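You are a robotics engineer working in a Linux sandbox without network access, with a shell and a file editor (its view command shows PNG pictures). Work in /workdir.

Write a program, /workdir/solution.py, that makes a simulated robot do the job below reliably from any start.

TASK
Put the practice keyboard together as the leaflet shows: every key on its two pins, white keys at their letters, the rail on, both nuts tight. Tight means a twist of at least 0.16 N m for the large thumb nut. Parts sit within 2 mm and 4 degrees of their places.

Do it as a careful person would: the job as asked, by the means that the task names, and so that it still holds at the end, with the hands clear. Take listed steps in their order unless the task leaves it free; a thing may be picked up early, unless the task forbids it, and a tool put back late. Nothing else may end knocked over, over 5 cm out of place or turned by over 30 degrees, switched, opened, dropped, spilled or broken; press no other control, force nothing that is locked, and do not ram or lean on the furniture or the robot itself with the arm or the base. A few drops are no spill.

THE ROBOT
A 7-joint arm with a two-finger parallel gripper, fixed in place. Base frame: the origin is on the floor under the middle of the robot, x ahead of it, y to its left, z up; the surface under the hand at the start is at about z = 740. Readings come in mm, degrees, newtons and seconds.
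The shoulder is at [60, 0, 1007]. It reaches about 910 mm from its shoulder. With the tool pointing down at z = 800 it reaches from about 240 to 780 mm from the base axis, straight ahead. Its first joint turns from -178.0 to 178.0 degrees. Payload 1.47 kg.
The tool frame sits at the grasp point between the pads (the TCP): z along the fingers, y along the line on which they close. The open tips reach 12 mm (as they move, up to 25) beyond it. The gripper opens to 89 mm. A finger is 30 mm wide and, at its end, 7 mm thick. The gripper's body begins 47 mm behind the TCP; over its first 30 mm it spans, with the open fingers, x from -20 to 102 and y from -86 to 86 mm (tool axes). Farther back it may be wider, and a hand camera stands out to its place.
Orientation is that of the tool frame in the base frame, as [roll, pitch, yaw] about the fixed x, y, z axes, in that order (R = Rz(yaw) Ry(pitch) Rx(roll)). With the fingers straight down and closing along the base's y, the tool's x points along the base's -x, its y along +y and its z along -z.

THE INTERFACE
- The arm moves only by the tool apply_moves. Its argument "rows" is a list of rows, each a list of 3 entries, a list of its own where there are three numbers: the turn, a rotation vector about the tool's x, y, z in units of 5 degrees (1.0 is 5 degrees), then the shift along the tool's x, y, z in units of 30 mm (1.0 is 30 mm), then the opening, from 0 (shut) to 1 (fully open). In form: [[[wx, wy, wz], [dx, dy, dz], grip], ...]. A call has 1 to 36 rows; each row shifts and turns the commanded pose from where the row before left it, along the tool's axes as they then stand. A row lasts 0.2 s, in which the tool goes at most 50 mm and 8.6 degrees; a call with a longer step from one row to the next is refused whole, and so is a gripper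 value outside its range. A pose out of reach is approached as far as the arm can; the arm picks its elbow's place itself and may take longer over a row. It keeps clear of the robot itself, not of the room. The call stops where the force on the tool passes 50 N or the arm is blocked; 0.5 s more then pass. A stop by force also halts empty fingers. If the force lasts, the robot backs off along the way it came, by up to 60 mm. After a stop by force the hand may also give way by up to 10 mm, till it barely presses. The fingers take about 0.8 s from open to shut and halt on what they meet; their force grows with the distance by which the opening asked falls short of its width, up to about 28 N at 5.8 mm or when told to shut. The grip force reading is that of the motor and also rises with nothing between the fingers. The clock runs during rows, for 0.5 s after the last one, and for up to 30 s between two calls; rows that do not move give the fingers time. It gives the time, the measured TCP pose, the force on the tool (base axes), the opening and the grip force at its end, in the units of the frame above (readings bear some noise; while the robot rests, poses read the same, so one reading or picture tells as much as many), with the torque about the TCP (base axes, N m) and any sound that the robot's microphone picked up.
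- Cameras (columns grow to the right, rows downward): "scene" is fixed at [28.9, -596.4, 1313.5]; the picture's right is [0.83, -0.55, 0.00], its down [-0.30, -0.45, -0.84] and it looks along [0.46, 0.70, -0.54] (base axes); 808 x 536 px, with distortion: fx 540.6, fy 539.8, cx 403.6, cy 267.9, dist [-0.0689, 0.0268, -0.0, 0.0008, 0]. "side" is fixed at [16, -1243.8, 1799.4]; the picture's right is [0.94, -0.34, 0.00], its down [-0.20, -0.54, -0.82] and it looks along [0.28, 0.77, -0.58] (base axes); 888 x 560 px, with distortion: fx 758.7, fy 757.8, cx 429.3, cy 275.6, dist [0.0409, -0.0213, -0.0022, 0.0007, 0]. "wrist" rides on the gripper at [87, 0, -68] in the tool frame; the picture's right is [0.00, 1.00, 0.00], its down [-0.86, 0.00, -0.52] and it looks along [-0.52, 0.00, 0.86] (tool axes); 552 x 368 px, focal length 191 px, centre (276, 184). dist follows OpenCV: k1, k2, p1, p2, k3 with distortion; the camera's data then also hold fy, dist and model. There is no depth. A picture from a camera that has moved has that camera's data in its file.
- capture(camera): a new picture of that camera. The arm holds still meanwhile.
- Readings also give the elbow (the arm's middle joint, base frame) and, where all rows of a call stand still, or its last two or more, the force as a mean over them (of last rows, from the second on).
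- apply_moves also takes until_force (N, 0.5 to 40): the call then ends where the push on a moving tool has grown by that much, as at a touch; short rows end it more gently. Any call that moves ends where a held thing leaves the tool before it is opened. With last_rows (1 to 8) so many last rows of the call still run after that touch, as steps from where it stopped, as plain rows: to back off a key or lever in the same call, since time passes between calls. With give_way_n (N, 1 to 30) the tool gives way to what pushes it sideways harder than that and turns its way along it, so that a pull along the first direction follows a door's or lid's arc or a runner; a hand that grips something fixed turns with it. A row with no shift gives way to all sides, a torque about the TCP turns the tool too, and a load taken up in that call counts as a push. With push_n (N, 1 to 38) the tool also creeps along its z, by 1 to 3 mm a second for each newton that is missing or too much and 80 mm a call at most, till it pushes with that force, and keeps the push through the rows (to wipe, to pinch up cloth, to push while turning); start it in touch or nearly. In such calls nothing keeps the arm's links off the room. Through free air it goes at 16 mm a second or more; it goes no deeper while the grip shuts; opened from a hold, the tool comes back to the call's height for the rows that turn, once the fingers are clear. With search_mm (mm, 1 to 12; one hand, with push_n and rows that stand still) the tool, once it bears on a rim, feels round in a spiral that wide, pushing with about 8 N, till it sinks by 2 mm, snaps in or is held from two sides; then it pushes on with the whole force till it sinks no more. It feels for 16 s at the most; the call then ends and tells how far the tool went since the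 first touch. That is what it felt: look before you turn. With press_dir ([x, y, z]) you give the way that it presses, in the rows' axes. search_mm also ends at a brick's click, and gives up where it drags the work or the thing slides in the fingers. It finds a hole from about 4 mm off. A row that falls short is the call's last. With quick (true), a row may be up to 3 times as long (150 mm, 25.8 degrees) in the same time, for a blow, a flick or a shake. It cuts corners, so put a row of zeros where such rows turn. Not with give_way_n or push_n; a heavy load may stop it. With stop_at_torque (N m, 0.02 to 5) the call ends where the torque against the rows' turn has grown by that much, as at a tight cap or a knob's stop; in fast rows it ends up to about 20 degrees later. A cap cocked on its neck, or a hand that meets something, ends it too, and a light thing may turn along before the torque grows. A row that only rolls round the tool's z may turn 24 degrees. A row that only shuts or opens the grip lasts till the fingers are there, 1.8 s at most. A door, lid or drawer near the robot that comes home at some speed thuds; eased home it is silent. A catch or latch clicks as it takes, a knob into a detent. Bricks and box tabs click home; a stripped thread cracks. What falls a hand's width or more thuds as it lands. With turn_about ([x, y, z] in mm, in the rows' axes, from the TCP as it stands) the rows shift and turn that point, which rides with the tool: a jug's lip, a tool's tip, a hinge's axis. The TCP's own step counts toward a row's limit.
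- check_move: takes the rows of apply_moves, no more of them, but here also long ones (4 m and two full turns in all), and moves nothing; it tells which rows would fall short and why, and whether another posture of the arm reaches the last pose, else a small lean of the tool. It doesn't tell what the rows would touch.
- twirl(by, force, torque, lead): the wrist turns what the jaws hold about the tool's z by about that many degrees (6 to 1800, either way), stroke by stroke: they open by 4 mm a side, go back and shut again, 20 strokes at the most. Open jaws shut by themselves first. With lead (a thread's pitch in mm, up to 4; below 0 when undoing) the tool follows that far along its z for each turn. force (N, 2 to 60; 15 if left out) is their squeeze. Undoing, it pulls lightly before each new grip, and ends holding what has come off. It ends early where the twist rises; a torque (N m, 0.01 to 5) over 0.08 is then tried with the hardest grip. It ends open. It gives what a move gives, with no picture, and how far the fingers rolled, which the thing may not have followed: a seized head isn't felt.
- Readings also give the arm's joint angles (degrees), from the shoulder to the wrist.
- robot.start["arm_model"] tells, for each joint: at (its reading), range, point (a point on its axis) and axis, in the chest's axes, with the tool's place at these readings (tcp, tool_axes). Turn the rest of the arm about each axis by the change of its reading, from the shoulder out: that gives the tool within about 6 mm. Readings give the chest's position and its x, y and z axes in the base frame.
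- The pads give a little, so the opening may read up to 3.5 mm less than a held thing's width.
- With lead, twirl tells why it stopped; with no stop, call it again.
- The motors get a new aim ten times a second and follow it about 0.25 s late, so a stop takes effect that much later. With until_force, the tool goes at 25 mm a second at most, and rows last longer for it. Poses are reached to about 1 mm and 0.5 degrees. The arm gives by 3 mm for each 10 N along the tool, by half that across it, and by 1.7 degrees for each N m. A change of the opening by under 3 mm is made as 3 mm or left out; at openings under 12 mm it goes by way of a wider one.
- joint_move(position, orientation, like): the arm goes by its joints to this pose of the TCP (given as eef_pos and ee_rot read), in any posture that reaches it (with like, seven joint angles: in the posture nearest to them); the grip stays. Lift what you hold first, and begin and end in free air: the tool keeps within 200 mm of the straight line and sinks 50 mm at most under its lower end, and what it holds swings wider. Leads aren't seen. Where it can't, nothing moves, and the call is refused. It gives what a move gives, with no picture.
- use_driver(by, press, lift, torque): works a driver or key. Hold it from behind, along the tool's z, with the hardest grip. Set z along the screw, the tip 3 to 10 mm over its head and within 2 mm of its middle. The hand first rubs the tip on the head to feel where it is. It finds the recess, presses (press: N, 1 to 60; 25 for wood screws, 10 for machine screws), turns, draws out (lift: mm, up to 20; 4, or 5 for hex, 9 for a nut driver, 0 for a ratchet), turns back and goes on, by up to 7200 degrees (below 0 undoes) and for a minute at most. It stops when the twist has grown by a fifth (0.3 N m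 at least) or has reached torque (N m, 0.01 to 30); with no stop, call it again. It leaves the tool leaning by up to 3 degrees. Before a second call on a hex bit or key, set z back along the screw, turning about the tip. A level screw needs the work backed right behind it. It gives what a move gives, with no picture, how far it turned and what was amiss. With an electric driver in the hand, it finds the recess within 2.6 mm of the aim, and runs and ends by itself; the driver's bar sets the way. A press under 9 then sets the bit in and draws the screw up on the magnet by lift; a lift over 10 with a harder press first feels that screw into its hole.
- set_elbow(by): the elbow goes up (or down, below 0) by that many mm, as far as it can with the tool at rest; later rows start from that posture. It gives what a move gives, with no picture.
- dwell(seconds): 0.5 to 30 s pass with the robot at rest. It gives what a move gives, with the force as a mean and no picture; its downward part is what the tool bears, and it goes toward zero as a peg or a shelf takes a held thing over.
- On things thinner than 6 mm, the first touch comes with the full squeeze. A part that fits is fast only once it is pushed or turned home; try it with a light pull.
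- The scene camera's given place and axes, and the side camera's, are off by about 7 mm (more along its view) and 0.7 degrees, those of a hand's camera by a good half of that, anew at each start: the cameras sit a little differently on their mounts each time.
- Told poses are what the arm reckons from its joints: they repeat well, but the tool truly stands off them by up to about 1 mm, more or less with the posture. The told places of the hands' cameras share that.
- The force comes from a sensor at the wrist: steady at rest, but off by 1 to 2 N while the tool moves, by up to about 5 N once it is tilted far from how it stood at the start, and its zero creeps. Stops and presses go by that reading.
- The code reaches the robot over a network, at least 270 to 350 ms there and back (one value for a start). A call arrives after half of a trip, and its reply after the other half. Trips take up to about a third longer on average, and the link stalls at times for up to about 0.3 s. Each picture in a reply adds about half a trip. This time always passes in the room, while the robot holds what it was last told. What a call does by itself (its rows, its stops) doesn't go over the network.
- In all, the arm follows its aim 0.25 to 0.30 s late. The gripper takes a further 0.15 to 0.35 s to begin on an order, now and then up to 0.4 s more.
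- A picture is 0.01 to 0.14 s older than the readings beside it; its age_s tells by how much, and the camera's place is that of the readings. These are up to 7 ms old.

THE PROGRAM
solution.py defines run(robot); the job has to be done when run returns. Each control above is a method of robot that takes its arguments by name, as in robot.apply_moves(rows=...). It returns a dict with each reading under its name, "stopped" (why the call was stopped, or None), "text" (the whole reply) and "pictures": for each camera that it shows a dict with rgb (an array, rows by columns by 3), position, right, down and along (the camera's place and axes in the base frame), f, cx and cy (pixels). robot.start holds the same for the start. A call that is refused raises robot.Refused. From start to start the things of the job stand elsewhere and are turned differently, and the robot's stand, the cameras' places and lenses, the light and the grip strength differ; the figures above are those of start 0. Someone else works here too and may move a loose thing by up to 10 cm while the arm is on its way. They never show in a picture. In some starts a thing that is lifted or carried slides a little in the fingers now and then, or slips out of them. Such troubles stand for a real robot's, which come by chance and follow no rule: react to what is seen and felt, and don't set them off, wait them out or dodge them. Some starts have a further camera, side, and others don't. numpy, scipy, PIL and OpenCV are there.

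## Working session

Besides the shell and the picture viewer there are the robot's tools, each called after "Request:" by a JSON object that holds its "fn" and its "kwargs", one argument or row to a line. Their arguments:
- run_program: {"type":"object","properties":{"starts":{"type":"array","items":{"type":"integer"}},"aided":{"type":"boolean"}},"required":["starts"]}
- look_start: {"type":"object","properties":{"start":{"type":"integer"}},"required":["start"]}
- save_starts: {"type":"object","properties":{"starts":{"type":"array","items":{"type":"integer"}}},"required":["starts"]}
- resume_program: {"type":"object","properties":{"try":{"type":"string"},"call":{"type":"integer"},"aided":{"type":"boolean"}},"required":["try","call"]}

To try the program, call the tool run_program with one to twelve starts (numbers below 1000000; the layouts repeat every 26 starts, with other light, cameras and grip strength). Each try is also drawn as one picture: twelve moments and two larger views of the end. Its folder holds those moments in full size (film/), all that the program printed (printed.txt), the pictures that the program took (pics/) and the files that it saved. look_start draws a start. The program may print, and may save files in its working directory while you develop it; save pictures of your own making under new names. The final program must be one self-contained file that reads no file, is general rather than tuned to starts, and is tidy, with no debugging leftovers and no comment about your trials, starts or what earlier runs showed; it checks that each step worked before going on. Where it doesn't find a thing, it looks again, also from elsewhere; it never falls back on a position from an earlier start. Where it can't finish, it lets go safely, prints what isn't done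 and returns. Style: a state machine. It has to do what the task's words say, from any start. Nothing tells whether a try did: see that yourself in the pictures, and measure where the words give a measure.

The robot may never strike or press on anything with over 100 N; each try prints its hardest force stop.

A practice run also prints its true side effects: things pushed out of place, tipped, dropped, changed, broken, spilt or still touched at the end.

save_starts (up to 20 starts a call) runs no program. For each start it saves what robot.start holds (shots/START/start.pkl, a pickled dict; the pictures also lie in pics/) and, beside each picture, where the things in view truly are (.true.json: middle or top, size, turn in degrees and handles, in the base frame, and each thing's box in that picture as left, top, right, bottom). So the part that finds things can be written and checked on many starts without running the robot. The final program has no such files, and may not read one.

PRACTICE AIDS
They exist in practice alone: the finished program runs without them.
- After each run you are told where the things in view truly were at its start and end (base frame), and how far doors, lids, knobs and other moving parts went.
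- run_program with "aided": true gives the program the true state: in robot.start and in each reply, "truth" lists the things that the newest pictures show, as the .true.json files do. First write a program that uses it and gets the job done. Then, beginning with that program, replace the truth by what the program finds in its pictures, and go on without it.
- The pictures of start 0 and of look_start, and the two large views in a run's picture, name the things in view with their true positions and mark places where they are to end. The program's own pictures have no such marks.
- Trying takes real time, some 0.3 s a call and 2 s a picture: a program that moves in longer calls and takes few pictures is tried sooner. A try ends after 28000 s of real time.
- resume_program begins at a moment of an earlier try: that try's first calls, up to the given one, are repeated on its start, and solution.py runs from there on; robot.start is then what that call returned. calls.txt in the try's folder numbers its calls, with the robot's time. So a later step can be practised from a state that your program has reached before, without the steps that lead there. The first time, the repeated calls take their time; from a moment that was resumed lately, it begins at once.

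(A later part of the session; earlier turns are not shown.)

```bash
cd /workdir/dev; cat src/c_view.py src/d_arm.py
```

```text
# ------------------------------------------------------------------------------------------------ vision

NOMINAL_MOUNT = shift(86.54, 0, -67.8) @ turn(Y, -31.136) @ turn(Z, 90)


def hand_boxes(opening):
    """The fingers, their links and the gripper's body, in the tool's axes."""
    inner, tip = opening / 2, 25.5 - 13 * max(0.0, (opening - 30) / 59) ** 2
    right = [((-14, inner + 0.5, tip - 45), (14, inner + 8, tip)), ((-11, inner + 2, tip - 45), (11, inner + 15, tip - 10)),
             ((-14, inner + 3, tip - 60), (14, inner + 21, tip - 36)), ((-14, inner + 3, -60), (14, inner + 32, tip - 55)),
             ((-14, inner + 3, -70), (14, inner + 60, tip - 70))]
    left = [((x0, -y1, z0), (x1, -y0, z1)) for (x0, y0, z0), (x1, y1, z1) in right]
    return right + left + [((-40, -55, -80), (38, 55, -50))]


class View:
    """A picture of the wrist camera, with the pose of the tool and the camera's place on it."""

    def __init__(self, picture, tool, opening, mount):
        self.rgb = picture["rgb"].astype(np.float32)
        self.focal, self.centre = picture["f"], np.array([picture["cx"], picture["cy"]]) - 0.5
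        self.tool, self.opening, self.chances = tool, opening, {}
        self.remount(mount)

    def remount(self, mount):
        self.camera = self.tool @ mount
        self.eye = self.camera[:3, 3]
        self.clear = np.zeros(self.rgb.shape[:2], bool)
        self.clear[3:-3, 3:-3] = True
        self.clear &= ~self.silhouette((self.tool, box) for box in hand_boxes(self.opening))

    @cached_property
    def colours(self):
        """For each pixel, the kinds of surface that it may show. The table, which is the bluest thing, sets the scale."""
        sample = self.rgb[self.clear & (self.rgb.sum(2) > 150)][::7] + 1
        blueness = np.log(sample[:, 2] / sample[:, 0])
        table = np.median(sample[np.abs(blueness - np.percentile(blueness, 95) + 0.06) < 0.1], axis=0)
        red, light, blue = np.log((self.rgb + 4) / (table + 3)).transpose(2, 0, 1)
        red, blue = red - light, blue - light
        kinds = {TABLE: (abs(red + 0.04) < 0.1) & (blue > -0.09) & (abs(light + 0.3) < 0.7),
                 WOOD: (abs(red - 0.27) < 0.14) & (abs(blue + 0.46) < 0.23) & (light > -0.2),
                 SHADE: (abs(red - 0.3) < 0.16) & (blue < -1.3 * red) & (light <= 0.1),
                 IVORY: (abs(red - 0.11) < 0.1) & (blue > -0.26) & (light > 0.3),
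                 BLACK: light < -1.0,
                 LEAD: (abs(red - 0.15) < 0.1) & (blue > -0.3) & (light < 0.25),
                 MAHOGANY: (red > 0.25) & (blue > -1.7 * red) & (light < 0),
                 FELT: (red < -0.22) & (blue < -0.3),
                 BRASS: (abs(red - 0.32) < 0.12) & (blue < -0.65) & (light > -0.5)}
        return sum(mask * kind for kind, mask in kinds.items()).astype(np.int16)

    def chance(self, kinds):
        """For each pixel: 1 where it shows one of these kinds of surface, 0 where not, and a half where it is hidden."""
        if kinds not in self.chances:
            self.chances[kinds] = np.where(self.clear, (self.colours & kinds) != 0, 0.5).astype(np.float32)
        return self.chances[kinds]

    @cached_property
    def table(self):
        """The pixels within the table's outline."""
        blue = cv2.morphologyEx((self.chance(TABLE) == 1).astype(np.uint8), cv2.MORPH_OPEN, np.ones((7, 7)))
        _, labels, stats, _ = cv2.connectedComponentsWithStats(blue)
        wide = np.argwhere((stats[labels, cv2.CC_STAT_AREA] > 1000) & (blue > 0))[:, ::-1].astype(np.int32)
        return cv2.fillConvexPoly(np.zeros_like(blue), cv2.convexHull(wide), 1) > 0 if len(wide) else blue > 0

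    def is_near(self, points):
        """Which points are seen steeply enough to tell much about them."""
        return np.linalg.norm(points[:, :2] - self.eye[:2], axis=1) < 1.7 * (self.eye[2] - points[:, 2])

    def project(self, points):
        local = (points - self.eye) @ self.camera[:3, :3]
        return self.focal * local[..., :2] / np.maximum(local[..., 2:], 1.0) + self.centre

    def on_level(self, pixels, z):
        """The points at height z that show at these pixels."""
        rays = np.c_[(pixels - self.centre) / self.focal, np.ones(len(pixels))] @ self.camera[:3, :3].T
        return self.eye + rays * ((z - self.eye[2]) / np.minimum(rays[:, 2], -1e-3))[:, None]

    def silhouette(self, boxes):
        """The pixels that these boxes cover, each given with its pose."""
        mask = np.zeros(self.rgb.shape[:2], np.uint8)
        for at, box in boxes:
            cv2.fillConvexPoly(mask, cv2.convexHull(self.project(place(at, corners(box))).round().astype(np.int32)), 1)
        return mask > 0

    def beside(self, solids):
        """The pixels that neither the hand nor these (pose, model) pairs cover."""
        return self.clear & ~self.silhouette((at, box) for at, model in solids for box in model.boxes)

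    def lookup(self, image, points):
        """The values of an image that has the picture's size, where these points show."""
        pixels = self.project(points).round().astype(int)
        return image[np.clip(pixels[..., 1], 0, image.shape[0] - 1), np.clip(pixels[..., 0], 0, image.shape[1] - 1)]

    def sees(self, points, solids=()):
        """Which points are in the picture, and hidden neither by the hand nor by the (pose, model) pairs given."""
        seen = self.lookup(self.clear, points)
        for at, model in solids:
            local = place(inverse(at), points)
            rays = place(inverse(at), self.eye) - local
            rays[np.abs(rays) < 1e-9] = 1e-9
            for low, high in model.boxes:
                a, b = (low - local) / rays, (high - local) / rays
                enter, leave = np.minimum(a, b).max(1), np.maximum(a, b).min(1)
                seen &= (leave <= np.maximum(enter, 0)) | (enter >= 1)
        return seen

    def find_edges(self, at, edges, reach, solids):
        """Looks for the edges across their expected places. Gives which are in view, which were found, where, and
        their normals in the picture."""
        points = place(at, edges[:, :3])
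        tangent, outward = edges[:, 3:6] @ at[:3, :3].T, edges[:, 6:9] @ at[:3, :3].T
        facing = np.sign(((self.eye - points) * outward).sum(1))
        seen = self.sees(points, solids) & (edges[:, 12] * facing >= 0)
        pixels = self.project(points)
        along = self.project(points + 0.1 * tangent) - pixels
        along /= np.linalg.norm(along, axis=1, keepdims=True) + 1e-12
        normal = np.c_[-along[:, 1], along[:, 0]]
        normal *= np.sign(((self.project(points + 0.1 * outward) - pixels) * normal).sum(1, keepdims=True))
        steps = np.arange(-reach - 1.5, reach + 1.51, 0.25)
        probes = (pixels[:, None, None] + steps[:, None, None] * normal[:, None, None]
                  + np.array([[-1.0], [0.0], [1.0]]) * along[:, None, None]).reshape(len(edges), -1, 2).astype(np.float32)
        colours = cv2.remap(self.rgb, probes, None, cv2.INTER_LINEAR).reshape(len(edges), len(steps), 3, 3).mean(2)
        profile = (colours * edges[:, None, 9:12]).sum(2)
        drop, steps = (profile[:, :-6] + profile[:, 1:-5] - profile[:, 5:-1] - profile[:, 6:]) / 2, steps[3:-3]
        best = np.argmax((drop * np.exp(-0.35 * (steps / reach) ** 2))[:, 1:-1], axis=1) + 1
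        before, peak, after = (drop[np.arange(len(edges)), best + i] for i in (-1, 0, 1))
        offset = steps[best] + np.clip((before - after) / np.minimum(before - 2 * peak + after, -1e-6), -2, 2) / 8
        found = seen & (peak > 7) & (np.abs(offset) < reach)
        return seen, found, pixels + offset[:, None] * normal, normal


@dataclass
class Fit:
    """match is the share of the edges in view that lie where they should; lengthwise is that share among those that
    tell the model's place along its x."""
    at: np.ndarray
    mount: np.ndarray
    match: float
    lengthwise: float
    count: int

    @property
    def evidence(self):
        """How many more edges speak for the fit than against it."""
        return self.count * (2 - 1 / max(self.match, 0.01))


def fit(views, model, at, spread, reaches=(4, 2.5, 1.5), solids=(), mount=None, mount_spread=(0,) * 6):
    """Moves a model from its expected pose till its edges lie on those in the views. spread tells how far it may
    be off along and about its own axes; the same goes for the camera's mount, if that is to be found as well."""
    spread = np.maximum(np.r_[spread, mount_spread], 1e-4)
    moved = np.zeros(12)
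    for reach in reaches:
        now = at @ twist(moved[:6])
        found = [view.find_edges(now, model.edges, reach, [(now, model), *solids]) for view in views]
        for _ in range(4):
            slopes, errors = [], []
            for view, (_, ok, target, normal) in zip(views, found):
                relative = inverse(view.camera) @ at @ twist(moved[:6])
                points, normal = model.edges[ok, :3], normal[ok]
                local = place(relative, points)
                ray = local[:, :2] / local[:, 2:]
                errors.append(((view.focal * ray + view.centre - target[ok]) * normal).sum(1))
                slope = np.c_[normal, -(normal * ray).sum(1)] * view.focal / local[:, 2:]
                own = slope @ relative[:3, :3]
                slopes.append(np.c_[own, np.radians(np.cross(points, own)), -slope, -np.radians(np.cross(local, slope))])
            slopes, errors = np.vstack(slopes), np.concatenate(errors)
            weights = 1 / (1 + (3 * errors / reach) ** 2) / 0.6 ** 2
            moved -= np.linalg.solve(slopes.T @ (slopes * weights[:, None]) + np.diag(spread ** -2),
                                     slopes.T @ (weights * errors) + moved / spread ** 2)
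            if mount is not None:
                for view in views:
                    view.remount(mount @ twist(moved[6:]))
    seen, good = (np.concatenate([result[i] for result in found]) for i in (0, 1))
    good[good] = np.abs(errors) < 0.8
    ends = seen & np.tile(np.abs(model.edges[:, 6]) > 0.7, len(views))
    return Fit(at @ twist(moved[:6]), None if mount is None else mount @ twist(moved[6:]),
               good.sum() / max(seen.sum(), 1), good[ends].sum() / max(ends.sum(), 1), good.sum())


def colour_score(view, model, poses):
    """How well the colours fit the model at each of these poses, from 0 to 1."""
    shares = [view.lookup(view.chance(kinds), points @ poses[:, :3, :3].transpose(0, 2, 1) + poses[:, None, :3, 3]).mean(1)
              for points, kinds in model.patches]
    return (np.mean(shares, axis=0) + np.min(shares, axis=0)) / 2


def search(view, model, base=on_table(0, 0), least=0.66, most=14, headings=None, where=True):
    """The poses at which the model may lie in the view, best first. base gives its height and tilt, where the pixels to try."""
    anchor = place(base, model.patches[0][0][0])
    seeds = view.on_level(np.argwhere((view.chance(model.patches[0][1]) == 1) & where)[:, ::-1], anchor[2])
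    seeds = np.unique((seeds[view.is_near(seeds)] * (1, 1, 0) / 3).round(), axis=0) * 3
    found = []
    for angle in np.arange(*(headings or (0, model.turns)), 2.5):
        turned, spots = turn(Z, angle) @ shift(-anchor[0], -anchor[1]) @ base, seeds
        for points, kinds in model.patches[::-1]:
            probes = place(turned, points[len(points) // 4::len(points) // 2])
            spots = spots[view.lookup(view.chance(kinds), probes + spots[:, None]).any(1)]
        found.append(np.tile(turned, (len(spots), 1, 1)))
        found[-1][:, :3, 3] += spots
    poses = np.concatenate(found)
    scores = colour_score(view, model, poses)
    best = []
    while len(best) < most and len(scores) and scores.max() >= least:
        top = poses[scores.argmax()]
        offsets = np.abs((poses[:, :3, 3] - top[:3, 3]) @ top[:3, :3])
        alike = (offsets < (24, 14, 14)).all(1) & (poses[:, :3, 0] @ top[:3, 0] > 0.95)
        ties = poses[alike & (scores > scores.max() - 0.03)]
        best.append(pose(ties[:, :3, 3].mean(0), Rotation.from_matrix(ties[:, :3, :3]).mean().as_matrix()))
        poses, scores = poses[~alike], scores[~alike]
    return best


def find_frame(view, model, headings=None, solids=()):
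    """The frame's pose in a view, or None."""
    fits = []
    for at, x in product(search(view, model, most=3, headings=headings), (0, -18, 18, -36, 36)):
        rough = fit([view], model, at @ shift(x), (10, 8, 3, 0.3, 0.3, 4), (9, 5), solids)
        fits.append(fit([view], model, rough.at, (4, 4, 3, 0.3, 0.3, 1), (5, 3, 1.5), solids))
    best = max(fits, key=lambda found: found.match, default=None)
    return flat(best.at) if best and best.match > 0.6 else None


def find_leaflet(view):
    fits = [fit([view], LEAFLET, at, (6, 6, 0, 0, 0, 2), (8, 5, 3, 1.5)) for at in search(view, LEAFLET, most=3, least=0.8)]
    return next((found.at for found in fits if found.match > 0.65 and found.count > 25), None)


def find_held(view, model, expected):
    """Fits a part that lies between the fingers, where it may have slid or tipped."""
    fits = []
    for x, z, pitch in product((0, -8, 8), (0, -5), (0, -5, 5, -12, 12)):
        start = expected @ shift(x, 0, z) @ turn(Y, pitch)
        fits.append(fit([view], model, start, (4, 0.5, 2, 0.5, 2, 0.5 * (model.turns > 1)), (8, 6, 4, 2.5, 1.5)))
        if min(fits[-1].match, fits[-1].lengthwise) > 0.8:
            return fits[-1]
    return max(fits, key=lambda found: found.match + found.lengthwise - 0.004 * np.abs(between(expected, found.at)).sum())


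def find_leaning(view, model, level, solids):
    """Fits a part that may lie partly on something else, near the level pose at which it seems to lie."""
    starts = (level @ shift(z=z) @ turn(Y, pitch) for z, pitch in product((8, 18), (0, -7, 7)))
    fits = [fit([view], model, start, (8, 8, 8, 4, 5, 3), (14, 9, 6, 4, 2.5, 1.5), solids) for start in starts]
    return max(fits, key=lambda found: min(found.match, found.lengthwise))


def letter_misfit(view, at, letter, solids=()):
    """How far the hue of the disc on the key at this pose is from that letter's; 1 is still fine. None if hidden."""
    head = HEAD_OFFSET[letter]
    disc = place(at, np.vstack([ring((DISC_X, head, 19.5), radius, RED, 16)[:, :3] for radius in (3, 4.5, 6)]))
    ivory = place(at, grid((-110, -106, -102), head + np.array([-4, 0, 4]), 19.5))
    disc, ivory = (view.lookup(view.rgb, points[view.sees(points, solids)]) for points in (disc, ivory))
    if len(disc) < 32 or len(ivory) < 5:
        return None
    tint = disc[np.argsort(disc.min(1))[:len(disc) // 3]].mean(0) / (np.median(ivory, axis=0) + 1)
    hue, saturation, _ = cv2.cvtColor(tint.astype(np.float32)[None, None], cv2.COLOR_RGB2HSV)[0, 0]
    return abs(wrap(hue - LETTER_HUE[letter][0])) / LETTER_HUE[letter][1] + 2 * (saturation < 0.1)


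def read_letter(view, at, spread, solids):
    """Tries each white key at about this pose. Gives the letter that fits by its outline and hue, or None, and the fit."""
    fits = {letter: fit([view], MODELS[letter], at, spread, solids=solids) for letter in HEAD_OFFSET}
    order = sorted(fits, key=lambda letter: -fits[letter].match)
    for letter in order:
        misfit = letter_misfit(view, fits[letter].at, letter, solids)
        if misfit is not None and misfit < 1 and fits[letter].match > fits[order[0]].match - 0.04:
            return letter, fits[letter]
    return None, fits[order[0]]


@dataclass(eq=False)
class Part:
    """A loose part as last seen. A white key whose letter has not been read has no name. lie picks its posture."""
    name: str
    at: np.ndarray
    lie: int = UPRIGHT
    trust: float = 0.0

    @property
    def posture(self):
        return POSTURES[self.name or "D"][self.lie]

    @property
    def model(self):
        return self.posture.model

    @property
    def solid(self):
        return self.at, self.model

    @property
    def play(self):
        """How far it may be off along and about its axes when it is looked at again."""
        return np.array([4, 4, 0, 0, 0, 3 * (self.model.turns > 1)])

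    def lookalikes(self):
        """The part as it is thought to lie, and in the postures that look much the same from afar."""
        if self.name not in (RAIL, NUT):
            return [self]
        return [self] + [Part(self.name, self.at @ turn(Z, spin), lie, self.trust) for lie, posture in enumerate(POSTURES[self.name])
                         for spin in np.arange(0, posture.model.turns, 180) if spin or lie != self.lie]

    def footprint(self):
        """Points all over the piece of table that it takes up, with a margin."""
        low, high = np.min(self.model.boxes, axis=(0, 1)), np.max(self.model.boxes, axis=(0, 1))
        return place(self.at, grid(np.arange(low[0] - 6, high[0] + 8, 3), np.arange(low[1] - 6, high[1] + 8, 3), 0))

    def is_like(self, other):
        return (self.name, self.lie) == (other.name, other.lie) \
            and np.abs(place(self.at, self.model.core).mean(0) - place(other.at, other.model.core).mean(0)).max() < 6

    def overlaps(self, other):
        gaps = distance_to(other.solid, place(self.at, self.model.core))
        return (gaps < max(2, self.posture.width / 2 - 5.5)).mean() > 0.25


def distance_to(solid, points):
    at, model = solid
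    local = place(inverse(at), points)
    return np.min([np.linalg.norm(local - np.clip(local, low, high), axis=1) for low, high in model.boxes], axis=0)


def distinct(parts):
    """Of parts that take up the same room, only the most trusted one is real."""
    kept = []
    for part in sorted(parts, key=lambda p: -p.trust):
        if not any(part.overlaps(other) for other in kept):
            kept.append(part)
    return kept


def find_parts(view, solids, sought):
    """What may be keys, the rail and nuts on the table, beside the (pose, model) pairs given. The sought kind
    of part is also looked for in the postures in which it may have fallen."""
    kinds = [(name, UPRIGHT) for name in (SHARP, None, RAIL, NUT)]
    kinds += [(sought, lie) for lie in {RAIL: (), NUT: (ON_EDGE,)}.get(sought, (1, 2))]
    parts, where = [], view.table & view.beside(solids)
    for name, lie in kinds:
        posture = POSTURES[name or "D"][lie]
        for at in search(view, posture.model, on_table(0, 0) @ posture.base, where=where):
            part = Part(name, at, lie)
            if name is None:
                part.name, found = read_letter(view, at, part.play, solids)
            else:
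                found = fit([view], part.model, at, part.play, solids=solids)
            score = colour_score(view, part.model, found.at[None])[0]
            if score > 0.72 and found.match > 0.45 and view.sees(place(found.at, part.model.core), solids).mean() > 0.4:
                parts.append(Part(part.name, found.at, lie, 2 * score + found.match + 0.3 * bool(part.name)))
    return parts


# --------------------------------------------------------------------------------------------------- arm


class Kinematics:
    """The arm's joints, to tell what it reaches with its elbow up."""

    def __init__(self, start):
        model, axes = start["arm_model"], np.array(start["chest axes"])
        self.zero, self.limits = np.radians(model["at"]), np.radians(model["range"])
        self.points = np.array(model["point"]) @ axes + start["chest position"]
        self.axes = np.array(model["axis"]) @ axes
        self.axes /= np.linalg.norm(self.axes, axis=1, keepdims=True)
        self.tool, self.shoulder = tool_pose(start), self.points[1]

    def azimuth(self, at):
        return math.degrees(math.atan2(at[1, 3] - self.shoulder[1], at[0, 3] - self.shoulder[0]))

    def wrist(self, at):
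        """About how far the last joint is turned at this pose of the tool."""
        return wrap(self.azimuth(at) - heading(at))

    def halfway(self, a, b):
        """The pose between two others that lies on the way round which the wrist can go."""
        swept = self.azimuth(b) - self.azimuth(a) - self.wrist(b) + self.wrist(a)
        level = pose(b[:3, 3], (turn(Z, -swept) @ b)[:3, :3])
        middle = blend(a, level, 0.5)
        return pose(middle[:3, 3], (turn(Z, swept / 2) @ middle)[:3, :3])

    def forward(self, joints):
        chain, points, axes = np.eye(4), [], []
        turns = Rotation.from_rotvec(self.axes * (joints - self.zero)[:, None]).as_matrix()
        for point, axis, turned in zip(self.points, self.axes, turns):
            points.append(place(chain, point))
            axes.append(chain[:3, :3] @ axis)
            chain = chain @ pose(point - turned @ point, turned)
        return chain @ self.tool, np.array(points), np.array(axes)

    def solve(self, target):
        """The joint angles for a pose of the tool, or None if it is out of easy reach."""
        joints, free = np.radians([self.azimuth(target), 12, 0, 108, 0, 58, self.wrist(target)]), [0, 1, 3, 4, 5, 6]
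        for _ in range(25):
            tool, points, axes = self.forward(joints)
            error = np.r_[(target[:3, 3] - tool[:3, 3]) / 300, Rotation.from_matrix(target[:3, :3] @ tool[:3, :3].T).as_rotvec()]
            if np.abs(error).max() < 1e-3:
                inside = (joints > self.limits[:, 0] + 0.1).all() and (joints < self.limits[:, 1] - 0.1).all()
                return np.degrees(joints) if inside and joints[3] > math.radians(40) else None
            jacobian = np.vstack([np.cross(axes, tool[:3, 3] - points).T / 300, axes.T])[:, free]
            step = jacobian.T @ np.linalg.solve(jacobian @ jacobian.T + 1e-4 * np.eye(6), error)
            joints[free] += step * min(1.0, 0.4 / np.abs(step).max())
        return None

    def reaches(self, *targets):
        return all(self.solve(target) is not None for target in targets)


def tool_pose(reading):
    return pose(reading["eef_pos"], Rotation.from_euler("xyz", reading["ee_rot"], degrees=True).as_matrix())


def blend(a, b, share):
    """The pose that lies this share of the way from a to b."""
    return a @ twist(between(a, b) * share)


class Arm:
    """Moves the tool between poses, and keeps track of the pose that was last commanded."""

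    def __init__(self, robot):
        self.robot, self.reading = robot, robot.start
        self.kinematics = Kinematics(robot.start)
        self.aim, self.asked = self.tool, FULL_OPENING
        self.mount = NOMINAL_MOUNT

    @property
    def tool(self):
        return tool_pose(self.reading)

    @property
    def opening(self):
        return self.reading["opening"]

    @property
    def force(self):
        return np.array(self.reading["contact_force"])

    def follow(self, poses, **options):
        """Runs one row for each pose. Tells whether all of them ran."""
        for first in range(0, len(poses), 36):
            path = [self.aim, *poses[first:first + 36]]
            steps = [between(a, b) for a, b in zip(path, path[1:])]
            rows = [[(step[3:] / 5).tolist(), (step[:3] / 30).tolist(), self.asked / FULL_OPENING] for step in steps]
            self.reading = self.robot.apply_moves(rows=rows, **options)
            self.aim = path[-1]
            if self.reading["stopped"] or self.strayed():
                fine = [blend(a, b, share) for a, b in zip(path, path[1:]) for share in np.linspace(0, 1, 11)]
                self.aim = min(fine, key=lambda at: np.linalg.norm(between(at, self.tool)))
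                if self.strayed():
                    self.aim = self.tool
                return False
        return True

    def strayed(self):
        miss = between(self.aim, self.tool)
        return np.linalg.norm(miss[:3]) > 3 or np.linalg.norm(miss[3:]) > 2

    def move(self, *targets, step=48.0):
        """Goes along straight lines through the poses, slowing down at each."""
        poses = []
        for a, b in zip([self.aim, *targets], targets):
            way = between(a, b)
            count = math.ceil(1.5 * max(np.linalg.norm(way[:3]) / step, np.linalg.norm(way[3:]) / 8.4, 0.1))
            poses += [blend(a, b, share * share * (3 - 2 * share)) for share in np.arange(1, count + 1) / count] + [b]
        return self.follow(poses)

    def feel(self, target, force, step=3.0):
        """Creeps toward a pose till it is there or touches something. Tells whether it got there."""
        count = max(1, math.ceil(np.linalg.norm(between(self.aim, target)[:3]) / step))
        return self.follow([blend(self.aim, target, share) for share in np.arange(1, count + 1) / count], until_force=force)

    def search(self, force, width):
        """Presses straight down, feels round for the hole, and pushes on till it sinks no more."""
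        self.follow([self.aim] * 3, push_n=force, search_mm=width, press_dir=(-self.aim[2, :3]).tolist())
        self.aim = self.tool

    def screw(self, part, degrees, force):
        """Turns the held part clockwise about its upright axis, pushing it down. part is its pose."""
        self.follow([part @ turn(Z, -angle) @ inverse(part) @ self.aim for angle in np.arange(8, degrees + 1, 8)], push_n=force)
        self.aim = raised(self.aim, self.tool[2, 3] - self.aim[2, 3])

    def twirl(self, degrees, torque):
        """Screws on what lies between the fingers, for some strokes. Tells whether the twist rose to this torque."""
        self.reading = self.robot.twirl(by=degrees, force=15, torque=torque, lead=NUT_LEAD)
        self.aim, self.asked = self.tool, self.opening
        log("  twirl", self.reading["fingers rolled"], self.reading["strokes"], self.tool[2, 3], self.opening)
        return "rose to the torque" in (self.reading["stopped"] or "")

    def rise(self, height):
        """Goes straight up till the TCP is at least this high over the table."""
        return self.aim[2, 3] >= TABLE_Z + height or self.move(raised(self.aim, TABLE_Z + height - self.aim[2, 3]), step=25)

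    def wait(self):
        self.follow([self.aim] * 4)

    def grip(self, opening):
        """Sets the opening, and waits till the fingers are there or press on something."""
        self.asked = opening
        for _ in range(3):
            self.follow([self.aim] * 2)
            if abs(self.opening - opening) < 2 or (self.opening > opening and self.reading["grip_force"] > 15):
                break

    def swing(self, target, keep_posture=False):
        """Goes to a pose by the joints, which also sets the commanded pose exactly. The elbow ends up, or stays."""
        joints = None if keep_posture else self.kinematics.solve(target)
        try:
            self.reading = self.robot.joint_move(
                position=target[:3, 3].tolist(), like=self.reading["joint angles"] if joints is None else joints.tolist(),
                orientation=Rotation.from_matrix(target[:3, :3]).as_euler("xyz", degrees=True).tolist())
        except self.robot.Refused:
            return self.move(target)
        self.aim = self.tool if self.reading["stopped"] else target
        return not self.reading["stopped"]

    def look(self):
        picture = self.robot.capture(camera="wrist")["pictures"]["wrist"]
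        axes = np.array([picture["right"], picture["down"], picture["along"]]).T @ NOMINAL_MOUNT[:3, :3].T
        return View(picture, pose(self.reading["eef_pos"], Rotation.from_matrix(axes).as_matrix()), self.opening, self.mount)
```

```bash
cd /workdir/dev; cat src/e_plan.py; cat dbg.py; cat mk.sh; cat res.py; cat lib.py; cat ed.py
```

```text
# ---------------------------------------------------------------------------------------------- planning

HOVER = 72.0
TRAVEL = 135.0
CARRY = 90.0
CELL, CELLS = 5.0, 400


def box_points(box, spacing):
    """Points all over the faces of a box."""
    points = grid(*(np.linspace(low, high, 1 + math.ceil((high - low) / spacing)) for low, high in zip(*box)))
    return points[((points == box[0]) | (points == box[1])).any(1)]


@lru_cache
def hand_points(opening):
    """Points all over the fingers, the gripper's body, the camera and the wrist, in the tool's axes."""
    rises, thickness = np.arange(0, 73, 4), ((0, 11, 12, 37, 38, 49, 63, 72), (7, 7, 13, 13, 18, 18, 31, 50))
    finger = np.vstack([grid(np.linspace(-15, 15, 5), opening / 2 + np.array([0, outer]), TIP - rise)
                        for rise, outer in zip(rises, np.interp(rises, *thickness))])
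    body = [((-25, -55, -140), (32, 55, -47)), ((-50, -50, -290), (50, 50, -140)),
            ((-60, -20, -122), (-25, 20, -76)), ((40, -20, -112), (113, 20, -80)), ((72, -20, -80), (102, 20, -59))]
    return np.vstack([finger, finger * (1, -1, 1), *(box_points(box, 10) for box in body)])


def outline(model, spacing=10):
    return np.vstack([box_points(box, spacing) for box in model.boxes])


def clearance(points, solids):
    return min((distance_to(solid, points).min() for solid in solids), default=np.inf)


@dataclass(eq=False)
class Step:
    """One part to be put on. Its poses are given in the frame: where it ends, and where the fingers let go of it.
    The fingers take it at grip_x along it, with their tips grip_z over its underside. It slides on from the height top."""
    name: str
    rest: np.ndarray
    release: np.ndarray
    top: float
    grip_x: float
    grip_z: float

    @property
    def model(self):
        return MODELS[self.name]

    @property
    def title(self):
        return self.name if self.name in (RAIL, NUT) else f"{self.name} key"

    def above(self, gap):
        """The part's pose in the frame when it is this far over what it slides on."""
        return raised(self.rest, self.top + gap - self.rest[2, 3])

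    def suits(self, hold):
        """Whether the part can be put on with the tool at this pose on it."""
        tips = between(shift(self.grip_x, 0, self.grip_z) @ DOWN, hold @ shift(z=TIP))
        return abs(tips[0]) < 8 and abs(tips[2]) < 7 and abs(tips[4]) < 7


def leaflet_steps():
    """The black keys, the white keys from C to B, the rail and the nuts."""
    steps = []
    for seat in BLACK_SEATS + WHITE_SEATS:
        if seat.letter == SHARP:
            height, dip, grip_x, grip_z = 31.0, 0.0, 3.0, 17.0
        else:
            height, dip, grip_x, grip_z = (42.0, 2.0, -2.0, 19.0) if seat.letter in "EF" else (37.5, 1.2, -2.0, 19.0)
        steps.append(Step(seat.letter, shift(seat.x, seat.y, KEY_REST), shift(seat.x, seat.y, height) @ turn(Y, -dip),
                          PIN_TOP, grip_x, grip_z))
    rail = shift(STUD_X, 0, CHEEK_TOP) @ turn(Z, 90)
    steps.append(Step(RAIL, rail, raised(rail, 4), STUD_TOP, 0.0, 6.0))
    for y in (STUD_Y, -STUD_Y):
        steps.append(Step(NUT, shift(STUD_X, y, CHEEK_TOP + RAIL_HEIGHT), shift(STUD_X, y, STUD_TOP - NUT_BORE),
                          STUD_TOP, 0.0, 3.0))
    return steps


@dataclass(eq=False)
class Grasp:
    """The tool's pose on a part. With a direct grasp the part can be put on. With others it is set down again,
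    after the tool has made the turning, if there is one. Of two grasps, the one with the lower rank is better."""
    part: Part
    hold: np.ndarray
    width: float
    rank: float = 0.0
    direct: bool = False
    turning: np.ndarray = None

    @property
    def tool(self):
        return self.part.at @ self.hold

    @property
    def opening(self):
        return self.width + 7

    def laid_at(self, spot):
        """The part's pose when it is set down at a level pose on the table."""
        if self.turning is None:
            return spot @ self.part.posture.base
        at = pose(spot[:3, 3], (spot @ self.hold @ self.turning @ inverse(self.hold))[:3, :3])
        lowest = min(place(at, outline(self.part.model))[:, 2].min(), place(at @ self.hold, hand_points(self.opening))[:, 2].min() - 2)
        return raised(at, TABLE_Z - lowest)


def best_grasps(part, step):
    """The grasps with which a part can be put on or, if it has fallen over, turned."""
    if part.lie != UPRIGHT:
        return [Grasp(part, hold, width, 0.5, turning=turning) for hold, width, turning in part.posture.turnings]
    spins = {RAIL: (0, 180), NUT: range(0, 360, 15)}.get(part.name, [0])
    return [Grasp(part, tips_at(step.grip_x, 0, step.grip_z, spin), part.posture.width, direct=True) for spin in spins]


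def other_grasps(part):
    """Ever more slanted and off-centre grasps, with which a part can only be moved."""
    width, is_round, grasps = part.posture.width, part.model.turns == 1, []
    slants = ((0, 0), (10, 0), (20, 0), (30, 0)) + (((45, 0),) if part.name == NUT else ((30, 12), (30, 20)))
    for rank, ((pitch, roll), x) in enumerate(product(slants, part.posture.places), 1):
        z = 3 + FINGER_HALF * math.sin(math.radians(pitch)) + (width / 2 + 10) * math.sin(math.radians(roll))
        corner = (FINGER_HALF * math.cos(math.radians(pitch)) - 3) * (part.name == NUT)
        for spin, p, r in product(range(0, 360, 15 if is_round else 180), {pitch, -pitch}, {roll, -roll}):
            grasps.append(Grasp(part, shift(x) @ turn(Z, spin) @ tips_at(np.sign(p) * corner, 0, z, 0, p, r), width, rank))
    return grasps


class Bench:
    """What is known of the things on the table, and the ways between them."""

    def __init__(self, kinematics):
        self.kinematics = kinematics
        self.frame, self.leaflet, self.assembly = None, None, assembly_model(FRAME, [])
        self.parts, self.mistaken, self.done = [], [], []
        self.free = np.zeros((CELLS, CELLS), bool)

    @property
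    def keyboard(self):
        return [(self.frame, self.assembly)]

    @property
    def furniture(self):
        return [] if self.leaflet is None else [(self.leaflet @ turn(Y, LEAFLET_LEAN), LEAFLET_BODY)]

    def solids(self, but=None):
        return self.keyboard + [part.solid for part in self.parts if part is not but]

    def add(self, step):
        self.done.append(step)
        self.assembly = assembly_model(FRAME, [(step.rest, step.model) for step in self.done])

    @staticmethod
    def cells(points):
        """Where points lie in the map that tells on which parts of the table nothing unknown was seen."""
        return tuple(np.clip((points[:, :2] / CELL).round().astype(int) + CELLS // 2, 0, CELLS - 1).T)

    def has_room(self, tool, grasp, margin=1.5):
        """Whether the hand can come down to this pose from above."""
        points = np.vstack([place(raised(tool, height), hand_points(grasp.opening)) for height in (0, 20, HOVER)])
        return (points[:, 2].min() > TABLE_Z + 1.5 and clearance(points, self.furniture) > 7
                and clearance(points[points[:, 2] < TABLE_Z + 100], self.solids(but=grasp.part)) > margin
                and self.kinematics.reaches(tool, raised(tool, CARRY)))

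    def plan_grasp(self, parts, step):
        """The best grasp on any of these parts, or None."""
        grasps = [grasp for part in parts for grasp in best_grasps(part, step) + other_grasps(part)]
        grasps.sort(key=lambda grasp: (grasp.rank, abs(self.kinematics.wrist(grasp.tool))
                                       + np.linalg.norm(grasp.tool[:3, 3] - self.frame[:3, 3])))
        return next((grasp for grasp in grasps if self.has_room(grasp.tool, grasp)
                     and (grasp.turning is None or self.free_spot(grasp, step) is not None)), None)

    def free_spot(self, grasp, step):
        """A pose in which a held part can be set down, and then be taken with a better grasp; or None.
        It lies in a clear lane beside the frame or, failing that, near where the part lay."""
        part, side = grasp.part, np.sign(between(self.frame, grasp.part.at)[1])
        lanes = [(self.frame @ shift(x, s * y) @ turn(Z, spin), 20)
                 for spin, x, s, y in product((0, 180), (20, 70, -30, 120), (side, -side), range(180, 620, 10))]
        nearby = [(flat(part.at) @ shift(x, s * y), 6) for x, y, s in product((0, 40, -40), range(0, 50, 5), (1, -1))]
        points, solids = outline(part.model), self.solids(but=part) + self.furniture
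        for spot, margin in lanes + nearby:
            laid = replace(part, at=grasp.laid_at(spot))
            if self.free[self.cells(replace(part, at=spot).footprint())].mean() > 0.95 \
                    and clearance(place(laid.at, points), solids) > margin \
                    and self.has_room(laid.at @ grasp.hold, grasp, margin / 2 - 1.5) \
                    and (grasp.turning is not None
                         or any(self.has_room(then.tool, replace(then, part=part)) for then in best_grasps(laid, step))):
                return laid.at
        return None

    def route(self, start, end, opening, load=np.zeros((0, 3))):
        """The poses on the way between two poses over the table: straight if that is clear of the leaflet, else
        round its front. load: points of what is carried, in the tool's axes."""
        def in_front(at, x):
            local = between(self.frame, at)
            return pose(place(self.frame, (min(local[0], x), *local[1:3])), at[:3, :3])

        points = np.vstack([hand_points(round(opening)), load])
        best = None
        for x in (np.inf, 100, 50, 0, -50):
            a, b = in_front(start, x), in_front(end, x)
            way = [a, self.kinematics.halfway(a, b), b, end] if abs(self.kinematics.wrist(a) - self.kinematics.wrist(b)) > 100 else [a, b, end]
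            passed = [blend(p, q, share) for p, q in zip([start] + way, way) for share in np.linspace(0, 1, 9)]
            room = clearance(np.vstack([place(at, points) for at in passed]), self.furniture)
            if best is None or room > best[0] + 1:
                best = room, [q for p, q in zip([start] + way, way) if np.abs(between(p, q)).max() > 0.01]
            if room > 20:
                break
        return best[1]

    def note(self, view, sought):
        """Takes in what a view shows. A part is forgotten if the bare table, or clearly another part, shows in its place."""
        found = [new for new in find_parts(view, self.keyboard + self.furniture, sought)
                 if not any(new.is_like(old) for old in self.mistaken)]
        for new, old in product(found, self.parts):
            if new.name is None and old.name in HEAD_OFFSET and old.lie == UPRIGHT and new.overlaps(old):
                new.name = old.name
        kept = [old for old in self.parts
                if (view.lookup(view.chance(TABLE), place(old.at, old.model.core)) == 1).mean() < 0.3
                and not any(new.trust > 3 and new.overlaps(old) and not new.is_like(old) for new in found)]
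        self.parts = distinct(kept + found)
        self.map_table(view)

    def map_table(self, view):
        """Marks as free where the view shows the bare table and where known parts lie, and as taken where it shows something else."""
        points = grid(*[(np.arange(CELLS) - CELLS // 2) * CELL] * 2, TABLE_Z)
        open_view = cv2.erode(view.beside(self.solids() + self.furniture).astype(np.uint8), np.ones((5, 5))) > 0
        points = points[view.is_near(points) & view.lookup(open_view, points)]
        self.free[self.cells(points)] = view.lookup(view.chance(TABLE), points) == 1
        for part in self.parts:
            self.free[self.cells(part.footprint())] = True

    def track(self, view, part, least):
        """Measures a part again near where it was. Tells whether it is still there."""
        found = fit([view], part.model, part.at, part.play, (8, 5, 3, 1.5), self.solids(but=part))
        log("  track", between(part.at, found.at)[[0, 1, 5]], round(found.match, 2), round(found.lengthwise, 2), found.count)
        if found.match >= least:
            part.at = found.at
        return found.match >= least

    def confirm(self, view, part):
        """Measures a part from close by, and sees how it lies and what its letter is. A part that isn't there is forgotten."""
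        solids, from_above = self.solids(but=part), np.linalg.norm(view.eye[:2] - part.at[:2, 3]) < 55
        fits = {guess: fit([view], guess.model, guess.at, guess.play, (8, 5, 3, 1.5), solids)
                for guess in ([part] if from_above else part.lookalikes())}
        best = max(fits, key=lambda guess: fits[guess].evidence + 2 * (guess is part))
        found = fits[best]
        log("  confirm", *[f"{g.lie}:{100 * f.match:.0f}/{100 * f.lengthwise:.0f}/{f.evidence:.0f}" for g, f in fits.items()], between(part.at, found.at)[[0, 1, 5]], found.count)
        if found.match < 0.8 and part.name != NUT:
            leaning = find_leaning(view, best.model, best.at, solids)
            log("  leaning", between(part.at, leaning.at), round(leaning.match, 2), round(leaning.lengthwise, 2), leaning.count)
            found = leaning if min(leaning.match, leaning.lengthwise) > 0.8 else found
        if found.match < max(0.8, 1.25 - colour_score(view, best.model, found.at[None])[0]):
            self.parts.remove(part)
            self.mistaken.append(part)
            return False
        part.at, part.lie, part.trust = found.at, best.lie, max(part.trust, 3.2)
        if part.name not in (SHARP, RAIL, NUT) and part.lie == UPRIGHT:
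            letter, found = read_letter(view, part.at, part.play / 2, solids)
            part.name, part.at = letter or part.name, found.at
        return True

    def measure_frame(self, view, solids):
        """The frame's pose as a close view shows it, or None if it is no longer about where it was."""
        for spread, reaches in (((1.5, 1.5, 1, 0.1, 0.1, 0.3), (2.5, 1.5)), ((5, 5, 1, 0.1, 0.1, 1.5), (8, 5, 3, 1.5))):
            whole = fit([view], self.assembly, self.frame, spread, reaches, solids)
            log("  frame", between(self.frame, whole.at), round(whole.match, 2), round(whole.lengthwise, 2), whole.count)
            if min(whole.match, whole.lengthwise) > 0.58:
                self.frame = flat(whole.at)
                return fit([view], FRAME, whole.at, (0.6, 0.6, 0.8, 0.1, 0.1, 0.2), (1.5,), solids + self.keyboard).at
        return None

    def is_seated(self, view, step):
        """Whether a view shows the part of this step in its place."""
        frame = self.measure_frame(view, [(self.frame @ step.rest, step.model)])
        rest = (self.frame if frame is None else frame) @ step.rest
        found = fit([view], step.model, rest, (1.5, 1.5, 5, 1, 2, 1), (5, 3, 1.5), self.keyboard)
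        front = np.array([0 if step.name in (RAIL, NUT) else -100, 0, 0])
        miss = place(found.at, front) - place(rest, front)
        log("  rest", between(rest, found.at), miss, round(found.match, 2), round(found.lengthwise, 2), found.count)
        return found.match > (0.6 if step.name == RAIL else 0.8) and np.linalg.norm(miss[:2]) < 3 and abs(miss[2]) < 3.5


# ---- development hooks
import pickle as _pk, base64 as _b64
np.set_printoptions(precision=2, suppress=True, linewidth=170)
_LOG, _SNAP, _RESUME = [], [], None
_look = Arm.look
_TXT = open('log.txt', 'w')
def log(*a): print(*a, file=_TXT, flush=True)
def _dbg_look(self):
    v = _look(self)
    _LOG.append(dict(rgb=v.rgb.astype(np.uint8), f=v.focal, cx=v.centre[0] + .5, cy=v.centre[1] + .5, tool=v.tool, opening=v.opening, mount=self.mount, clock=self.reading['clock'], truth=self.robot.truth))
    log(f'   [pic {len(_LOG) - 1}]')
    return v
Arm.look = _dbg_look
class _Proxy:
    def __init__(self, robot): self._r, self.n, self.start, self.Refused, self.truth = robot, 0, robot.start, robot.Refused, None
    def __getattr__(self, name):
        f = getattr(self._r, name)
        def g(**k):
            self.n += 1; r = f(**k)
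            self.truth = r.pop('truth', None)
            if r.get('stopped'): log(f'    <{name}: {r["stopped"][:110]}>')
            snd = [l for l in r['text'].split('\n') if 'sound' in l or 'heard' in l]
            if snd: log('    <sound>', snd)
            return r
        return g
def _enc(o, seen):
    if id(o) in seen: return ('ref', seen[id(o)])
    if isinstance(o, State): return ('state', o.name)
    if isinstance(o, _Proxy): return ('robot',)
    if type(o).__name__ in ('Job', 'Arm', 'Bench', 'Kinematics', 'Step', 'Grasp', 'Part'):
        seen[id(o)] = k = len(seen)
        return ('obj', k, type(o).__name__, {a: _enc(b, seen) for a, b in vars(o).items() if a not in ('reading', 'assembly')})
    if isinstance(o, Counter): return ('counter', {k.name: v for k, v in o.items()})
    if isinstance(o, list): return ('list', [_enc(x, seen) for x in o])
    if isinstance(o, np.ndarray) and o.dtype == bool: return ('bits', np.packbits(o), o.shape)
    return ('raw', o.copy() if hasattr(o, 'copy') else o)
def _dec(e, seen, robot):
    if e[0] == 'ref': return seen[e[1]]
    if e[0] == 'state': return State[e[1]]
    if e[0] == 'counter': return Counter({State[k]: v for k, v in e[1].items()})
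    if e[0] == 'robot': return robot
    if e[0] == 'list': return [_dec(x, seen, robot) for x in e[1]]
    if e[0] == 'bits': return np.unpackbits(e[1]).reshape(e[2]) > 0
    if e[0] == 'raw': return e[1]
    o = seen[e[1]] = object.__new__(globals()[e[2]]); vars(o).update({a: _dec(b, seen, robot) for a, b in e[3].items()}); return o
def _hook(name):
    f = getattr(Job, name)
    def g(self):
        _SNAP.append((name.upper(), self.robot.n, self.arm.reading['clock'], _pk.dumps(_enc(self, {}))))
        log(f"#{self.robot.n} {self.arm.reading['clock']:.0f}s {name.upper()}", self.todo[0].name if self.todo else '')
        return f(self)
    setattr(Job, name, g)
for _s in State:
    if hasattr(Job, _s.name.lower()): _hook(_s.name.lower())
def run(robot):
    robot = _Proxy(robot); job = Job(robot)
    try:
        if _RESUME:
            state, n, blob = _RESUME; fresh = job
            job = _dec(_pk.loads(_b64.b64decode(blob)), {}, robot); job.arm.reading = robot.start; robot.n = n
            for a, b in ((job, fresh), (job.arm, fresh.arm), (job.bench, fresh.bench)):
                for k, v in vars(b).items(): vars(a).setdefault(k, v)
            for p in job.bench.parts + job.bench.mistaken + ([job.grasp.part] if job.grasp else []): vars(p).setdefault('lie', 0)
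            job.bench.assembly = assembly_model(FRAME, [(s.rest, s.model) for s in job.bench.done])
            if 'experiment' in globals(): experiment(job)
            else: job.run(State[state])
        else:
            job.run()
    finally:
        _pk.dump(dict(views=_LOG, frame=job.bench.frame, leaflet=job.bench.leaflet, snaps=_SNAP), open('log.pkl', 'wb'))
#!/bin/bash
cd /workdir/dev; cat src/*.py "$@" > /workdir/solution.py; python -m py_compile /workdir/solution.py && wc -l /workdir/solution.py
# usage: res.py RUN CALL [extra.py]  -> builds solution.py that resumes at the snapshot taken at that call count
import sys,pickle,base64,subprocess
S=pickle.load(open(f'/workdir/runs/{sys.argv[1]}/log.pkl','rb'))['snaps']
s=[x for x in S if x[1]==int(sys.argv[2])][0]
open('/tmp/res_tail.py','w').write(f"\n_RESUME = ({s[0]!r}, {s[1]}, {base64.b64encode(s[3])!r})\n")
subprocess.run(['/workdir/dev/mk.sh','dbg.py','/tmp/res_tail.py',*sys.argv[3:]]); print(s[:3])
import glob,pickle,sys
exec(''.join(open(f).read() for f in sorted(glob.glob('/workdir/dev/src/*.py'))))
np.set_printoptions(precision=2,suppress=True,linewidth=160)
from sheet import sheet
STARTS=[0,1,2,5,7,10,15,17,19,20,21,24]
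def mkview(d,mount=NOMINAL_MOUNT):
    p=d['pictures']['wrist']; A=np.array([p['right'],p['down'],p['along']]).T
    R=Rotation.from_matrix(A@NOMINAL_MOUNT[:3,:3].T).as_matrix()
    return View(p,pose(d['eef_pos'],R),d['opening'],mount)
def logs(s): return dict(pickle.load(open(f'/workdir/runs/005_start{s}/log.pkl','rb'))), pickle.load(open(f'/workdir/runs/005_start{s}/truth.pkl','rb'))
def bgr(v,sc=1):
    im=np.ascontiguousarray(v.rgb[:,:,::-1]).astype(np.uint8)
    return cv2.resize(im,None,fx=sc,fy=sc,interpolation=cv2.INTER_CUBIC) if sc!=1 else im
def draw(im,v,model,at,sc,solids=(),reach=1.5):
    seen,ok,tg,n=v.find_edges(at,model.edges,reach,[(at,model),*solids]); uv=v.project(place(at,model.edges[:,:3]))
    for p,q,o,s in zip(uv,tg,ok,seen):
        if s:
            e=np.linalg.norm(p-q); p=((p+.5)*sc-.5).round().astype(int)
            cv2.circle(im,tuple(map(int,p)),1,(255,0,255) if not o else (0,255,0) if e<.6 else (0,0,255),-1)
    return im
def hand_outline(im,v,sc):
    c,_=cv2.findContours(cv2.resize((~v.clear).astype(np.uint8),None,fx=sc,fy=sc,interpolation=cv2.INTER_NEAREST),cv2.RETR_LIST,cv2.CHAIN_APPROX_NONE); cv2.drawContours(im,c,-1,(255,255,0),1); return im
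def runlog(run):
    D=pickle.load(open(f'/workdir/runs/{run}/log.pkl','rb'))
    V=[View(d,d['tool'],d['opening'],d['mount']) for d in D['views']]
    return V,D
def show(V,idx,cols=3,sc=1,out='/workdir/v/a.png',crop=None):
    ims=[]
    for i in idx:
        im=bgr(V[i],sc)
        if crop: im=np.ascontiguousarray(im[crop[0]*sc:crop[1]*sc,crop[2]*sc:crop[3]*sc])
        cv2.putText(im,str(i),(3,14),0,.5,(0,255,255),1); ims.append(im)
    sheet(ims,cols,out)
def sub(f,a,b,n=1):
    s=open('/workdir/dev/src/'+f).read(); assert s.count(a)>=1,(f,a); open('/workdir/dev/src/'+f,'w').write(s.replace(a,b) if n==0 else s.replace(a,b,n))
def cut(f,a,b,new):
    "replace from marker a up to (not including) marker b"
    s=open('/workdir/dev/src/'+f).read(); i=s.index(a); j=s.index(b,i) if b else len(s); open('/workdir/dev/src/'+f,'w').write(s[:i]+new+s[j:])
```

```bash
cd /workdir/runs; for d in 02[0-9]_* 03*_*; do [ -f $d/log.txt ] && awk -v d=$d '/confirm/{c=$0; n=NR} /LOOK_AROUND/{ if (NR-n<=2 && n>0) print d, c}' $d/log.txt; done | cut -c1-150 | awk '{split($3,a,/[:\/]/); if (a[2]>=70) print}' | head -30; cd /workdir/dev; cat story.py nuts.py summ.py | head -80; python story.py 032_start21 295 330 150
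```

```text
032_start22   confirm 0:98/100/90 [0.11 0.02 0.31] 92
032_start22   confirm 0:98/100/90 [-0.82 -0.47  0.04] 92
032_start22   confirm 0:96/100/86 [-0.36 -0.05 -0.04] 90
032_start22   confirm 0:97/100/88 [-0.8 -0.5  0.2] 91
import sys,re
t=open(f'/workdir/runs/{sys.argv[1]}/log.txt').read()
a=int(sys.argv[2]) if len(sys.argv)>2 else 0; b=int(sys.argv[3]) if len(sys.argv)>3 else 10**9
for blk in re.split(r'^(?=#)',t,flags=re.M):
    m=re.match(r'#(\d+)',blk)
    if m and a<=int(m[1])<=b:
        s=re.sub(r'\s+',' ',blk); s=re.sub(r'<apply_moves: stopped in row \d+: the force on the tool changed[^>]*>','<touch>',s)
        s=re.sub(r'; the commanded[^>]*>','>',s); s=s.replace('apply_moves: stopped in ','').replace('[ ','[').replace(' ]',']'); s=re.sub(r'\[pic (\d+)\]',r'p\1',s)
        s=re.sub(r'(\d\.\d)\d',r'\1',s) if 'track' not in s and 'hand' not in s and 'rest' not in s else s
        print(s[:int(sys.argv[4]) if len(sys.argv)>4 else 260])
import sys,re,glob
for d in sorted(sum((glob.glob(f'/workdir/runs/{a}*') for a in sys.argv[1:]),[])):
    t=open(d+'/log.txt').read(); i=t.find('CHOOSE nut')
    if i<0: continue
    o=[]
    for l in t[i:].split('\n'):
        n=[float(x) for x in re.findall(r'-?\d+\.?\d*',l)]
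        if l.startswith('  grip'): o.append(f'\n    G{n[0]}/{n[1]:.0f}')
        elif l.startswith('  insert'): o.append(f'i{n[2]:.1f}')
        elif l.startswith('  search'): o.append(f's{n[2]:.1f};')
        elif l.startswith('  twirl'): o.append(f't{n[0]:.0f}/{n[1]:.0f}')
        elif 'rose to' in l: o.append('R')
        elif l.startswith('  rest'): o.append(f'z{n[2]:.1f}({n[-3]:.1f},{n[-1]:.0f})')
        elif 'left the tool' in l: o.append('LEFT')
        elif 'RETAKE' in l or 'SET_DOWN' in l: o.append(l.split()[2])
    print(d.split('/')[-1],*o)
import sys,re,glob,collections
for d in sorted(glob.glob(f'/workdir/runs/{sys.argv[1]}*'),key=lambda s:int(s.split('start')[-1])):
    t=open(d+'/log.txt').read(); st=re.findall(r'^#(\d+) (\d+)s (\w+) ?(\w*)',t,re.M); c=collections.Counter(s[2] for s in st)
    ex={k:v-b for k,b in dict(SURVEY=1,LOOK_AROUND=0,SET_DOWN=0,PUT_ON=15,CHECK=15,RETAKE=0,FOLLOW_FRAME=0,TIGHTEN=2,CALIBRATE=1).items() if (v:=c[k])!=b}
    hand=[np for np in ([float(x) for x in m.split()] for m in re.findall(r'hand \[([^\]]*)\]',t)) if max(abs(np[0]),abs(np[2]),abs(np[4]))>2]
    stops=collections.Counter(re.sub(r'stopped in row \d+: ','',m)[:42] for m in re.findall(r'<\w+: ([^>]*)>',t) if not re.search('as much as was asked|it sank and|rose to the torque',m))
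    print(d.split('/')[-1],st[-1][1]+'s','FAIL@'+st[-1][3] if st[-1][3] else 'ok',ex,'search',t.count('  search'),'rest',t.count('  rest'),'slid',[[h[0],h[2],h[4]] for h in hand],dict(stops),set(re.findall(r'<sound> (.*)',t)) or '')
#296 712s CHECK nut p72 frame [0.17 -0.29 1.07 -0. 0.12 -0.06] 0.88 0.79 1001 rest [0.33 -0.01 0.87 -0.06 0.85 -0.] [0.33 -0.03 0.87] 1.0 1.0 37 
#299 716s CHOOSE nut grasp 0.0 0 [0. 0. -28.4 0. -0. 15.] [201.1 -260.4 2.7] 
#299 716s APPROACH nut p73 confirm 0:95/90/35 1:62/57/13 2:62/75/4 2:50/75/0 [1.4 0.3 0.] 37 
#302 722s PICK nut down True [0.35 0.01 -0.4 -0. -0.1 -0.1] 32.3 p74 track [-0.37 -0.19 0.] 1.0 1.0 39 grip 23.2 27.8 [-0.2 -0.2 0.] 
#307 729s CARRY nut brought True 23.2 [-0.3 -0.2 -0.5] [-11.3 -96.1 86.9] 
#308 734s ALIGN nut p75 hand [-0.78 0.08 -0.47 0.04 -0.01 -0.] 1.0 1.0 29 frame [0.4 0.01 0.76 -0.11 0.16 0.05] 0.87 0.81 1141 
#309 734s PUT_ON nut over [0.0 0.0 12.0 0.2 -0.0 -0.1] <touch> insert [0.6 -0.0 5.5 0.2 -0.0 -0.1] [-0.4 -0.1 0.5] [0.0, 0.0, 0.0] 23.2 search [0.1 1.
#313 742s CARRY nut brought True 23.2 [-0.2 -0.1 -0.4] [-12.2 -96.1 86.2] 
#314 746s ALIGN nut p76 hand [-0.29 0.09 -0.13 0.02 0.42 0.] 1.0 1.0 29 frame [-0.07 -0.06 0.64 -0.11 0.14 -0.] 0.86 0.79 1126 
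#315 746s PUT_ON nut over [-0.2 -0.7 11.9 -0.2 0.0 -0.1] <touch> insert [-0.2 -0.3 5.3 -0.2 0.1 -0.1] [-0.6 -0.2 -0.3] [0.0, 0.0, 0.0] 23.2 search [-0
#319 754s CARRY nut brought True 23.2 [-0.1 -0.1 -0.5] [-11.1 -96.1 86.7] 
#320 758s ALIGN nut p77 hand [-0.1 -0.05 0.07 0.07 0.4 -0.] 1.0 1.0 29 frame [0.26 0.05 0.86 -0.1 0.17 -0.] 0.87 0.81 1142 
#321 758s PUT_ON nut over [-0.0 -0.2 12.1 -0.0 0.1 -0.0] <touch> insert [0.1 -0.0 5.2 -0.0 0.2 -0.0] [-0.1 -0.1 0.1] [0.0, 0.0, 0.0] 23.2 search [0.8 
#325 766s CARRY nut brought True 23.2 [-0.2 -0.1 -0.4] [-11.1 -96.1 84.7] 
#326 770s ALIGN nut p78 hand [-0.1 0.06 0.05 0.05 0.43 0.] 1.0 1.0 29 frame [0.1 0.11 0.69 -0.09 0.16 0.02] 0.87 0.8 1127 
#327 770s PUT_ON nut over [-0.3 0.6 11.6 0.0 0.3 -0.0] <touch> insert [0.5 0.1 5.2 0.0 0.3 -0.0] [-0.4 -0.1 0.2] [0.0, 0.0, 0.0] 23.2 search [0.5 0.1 
```

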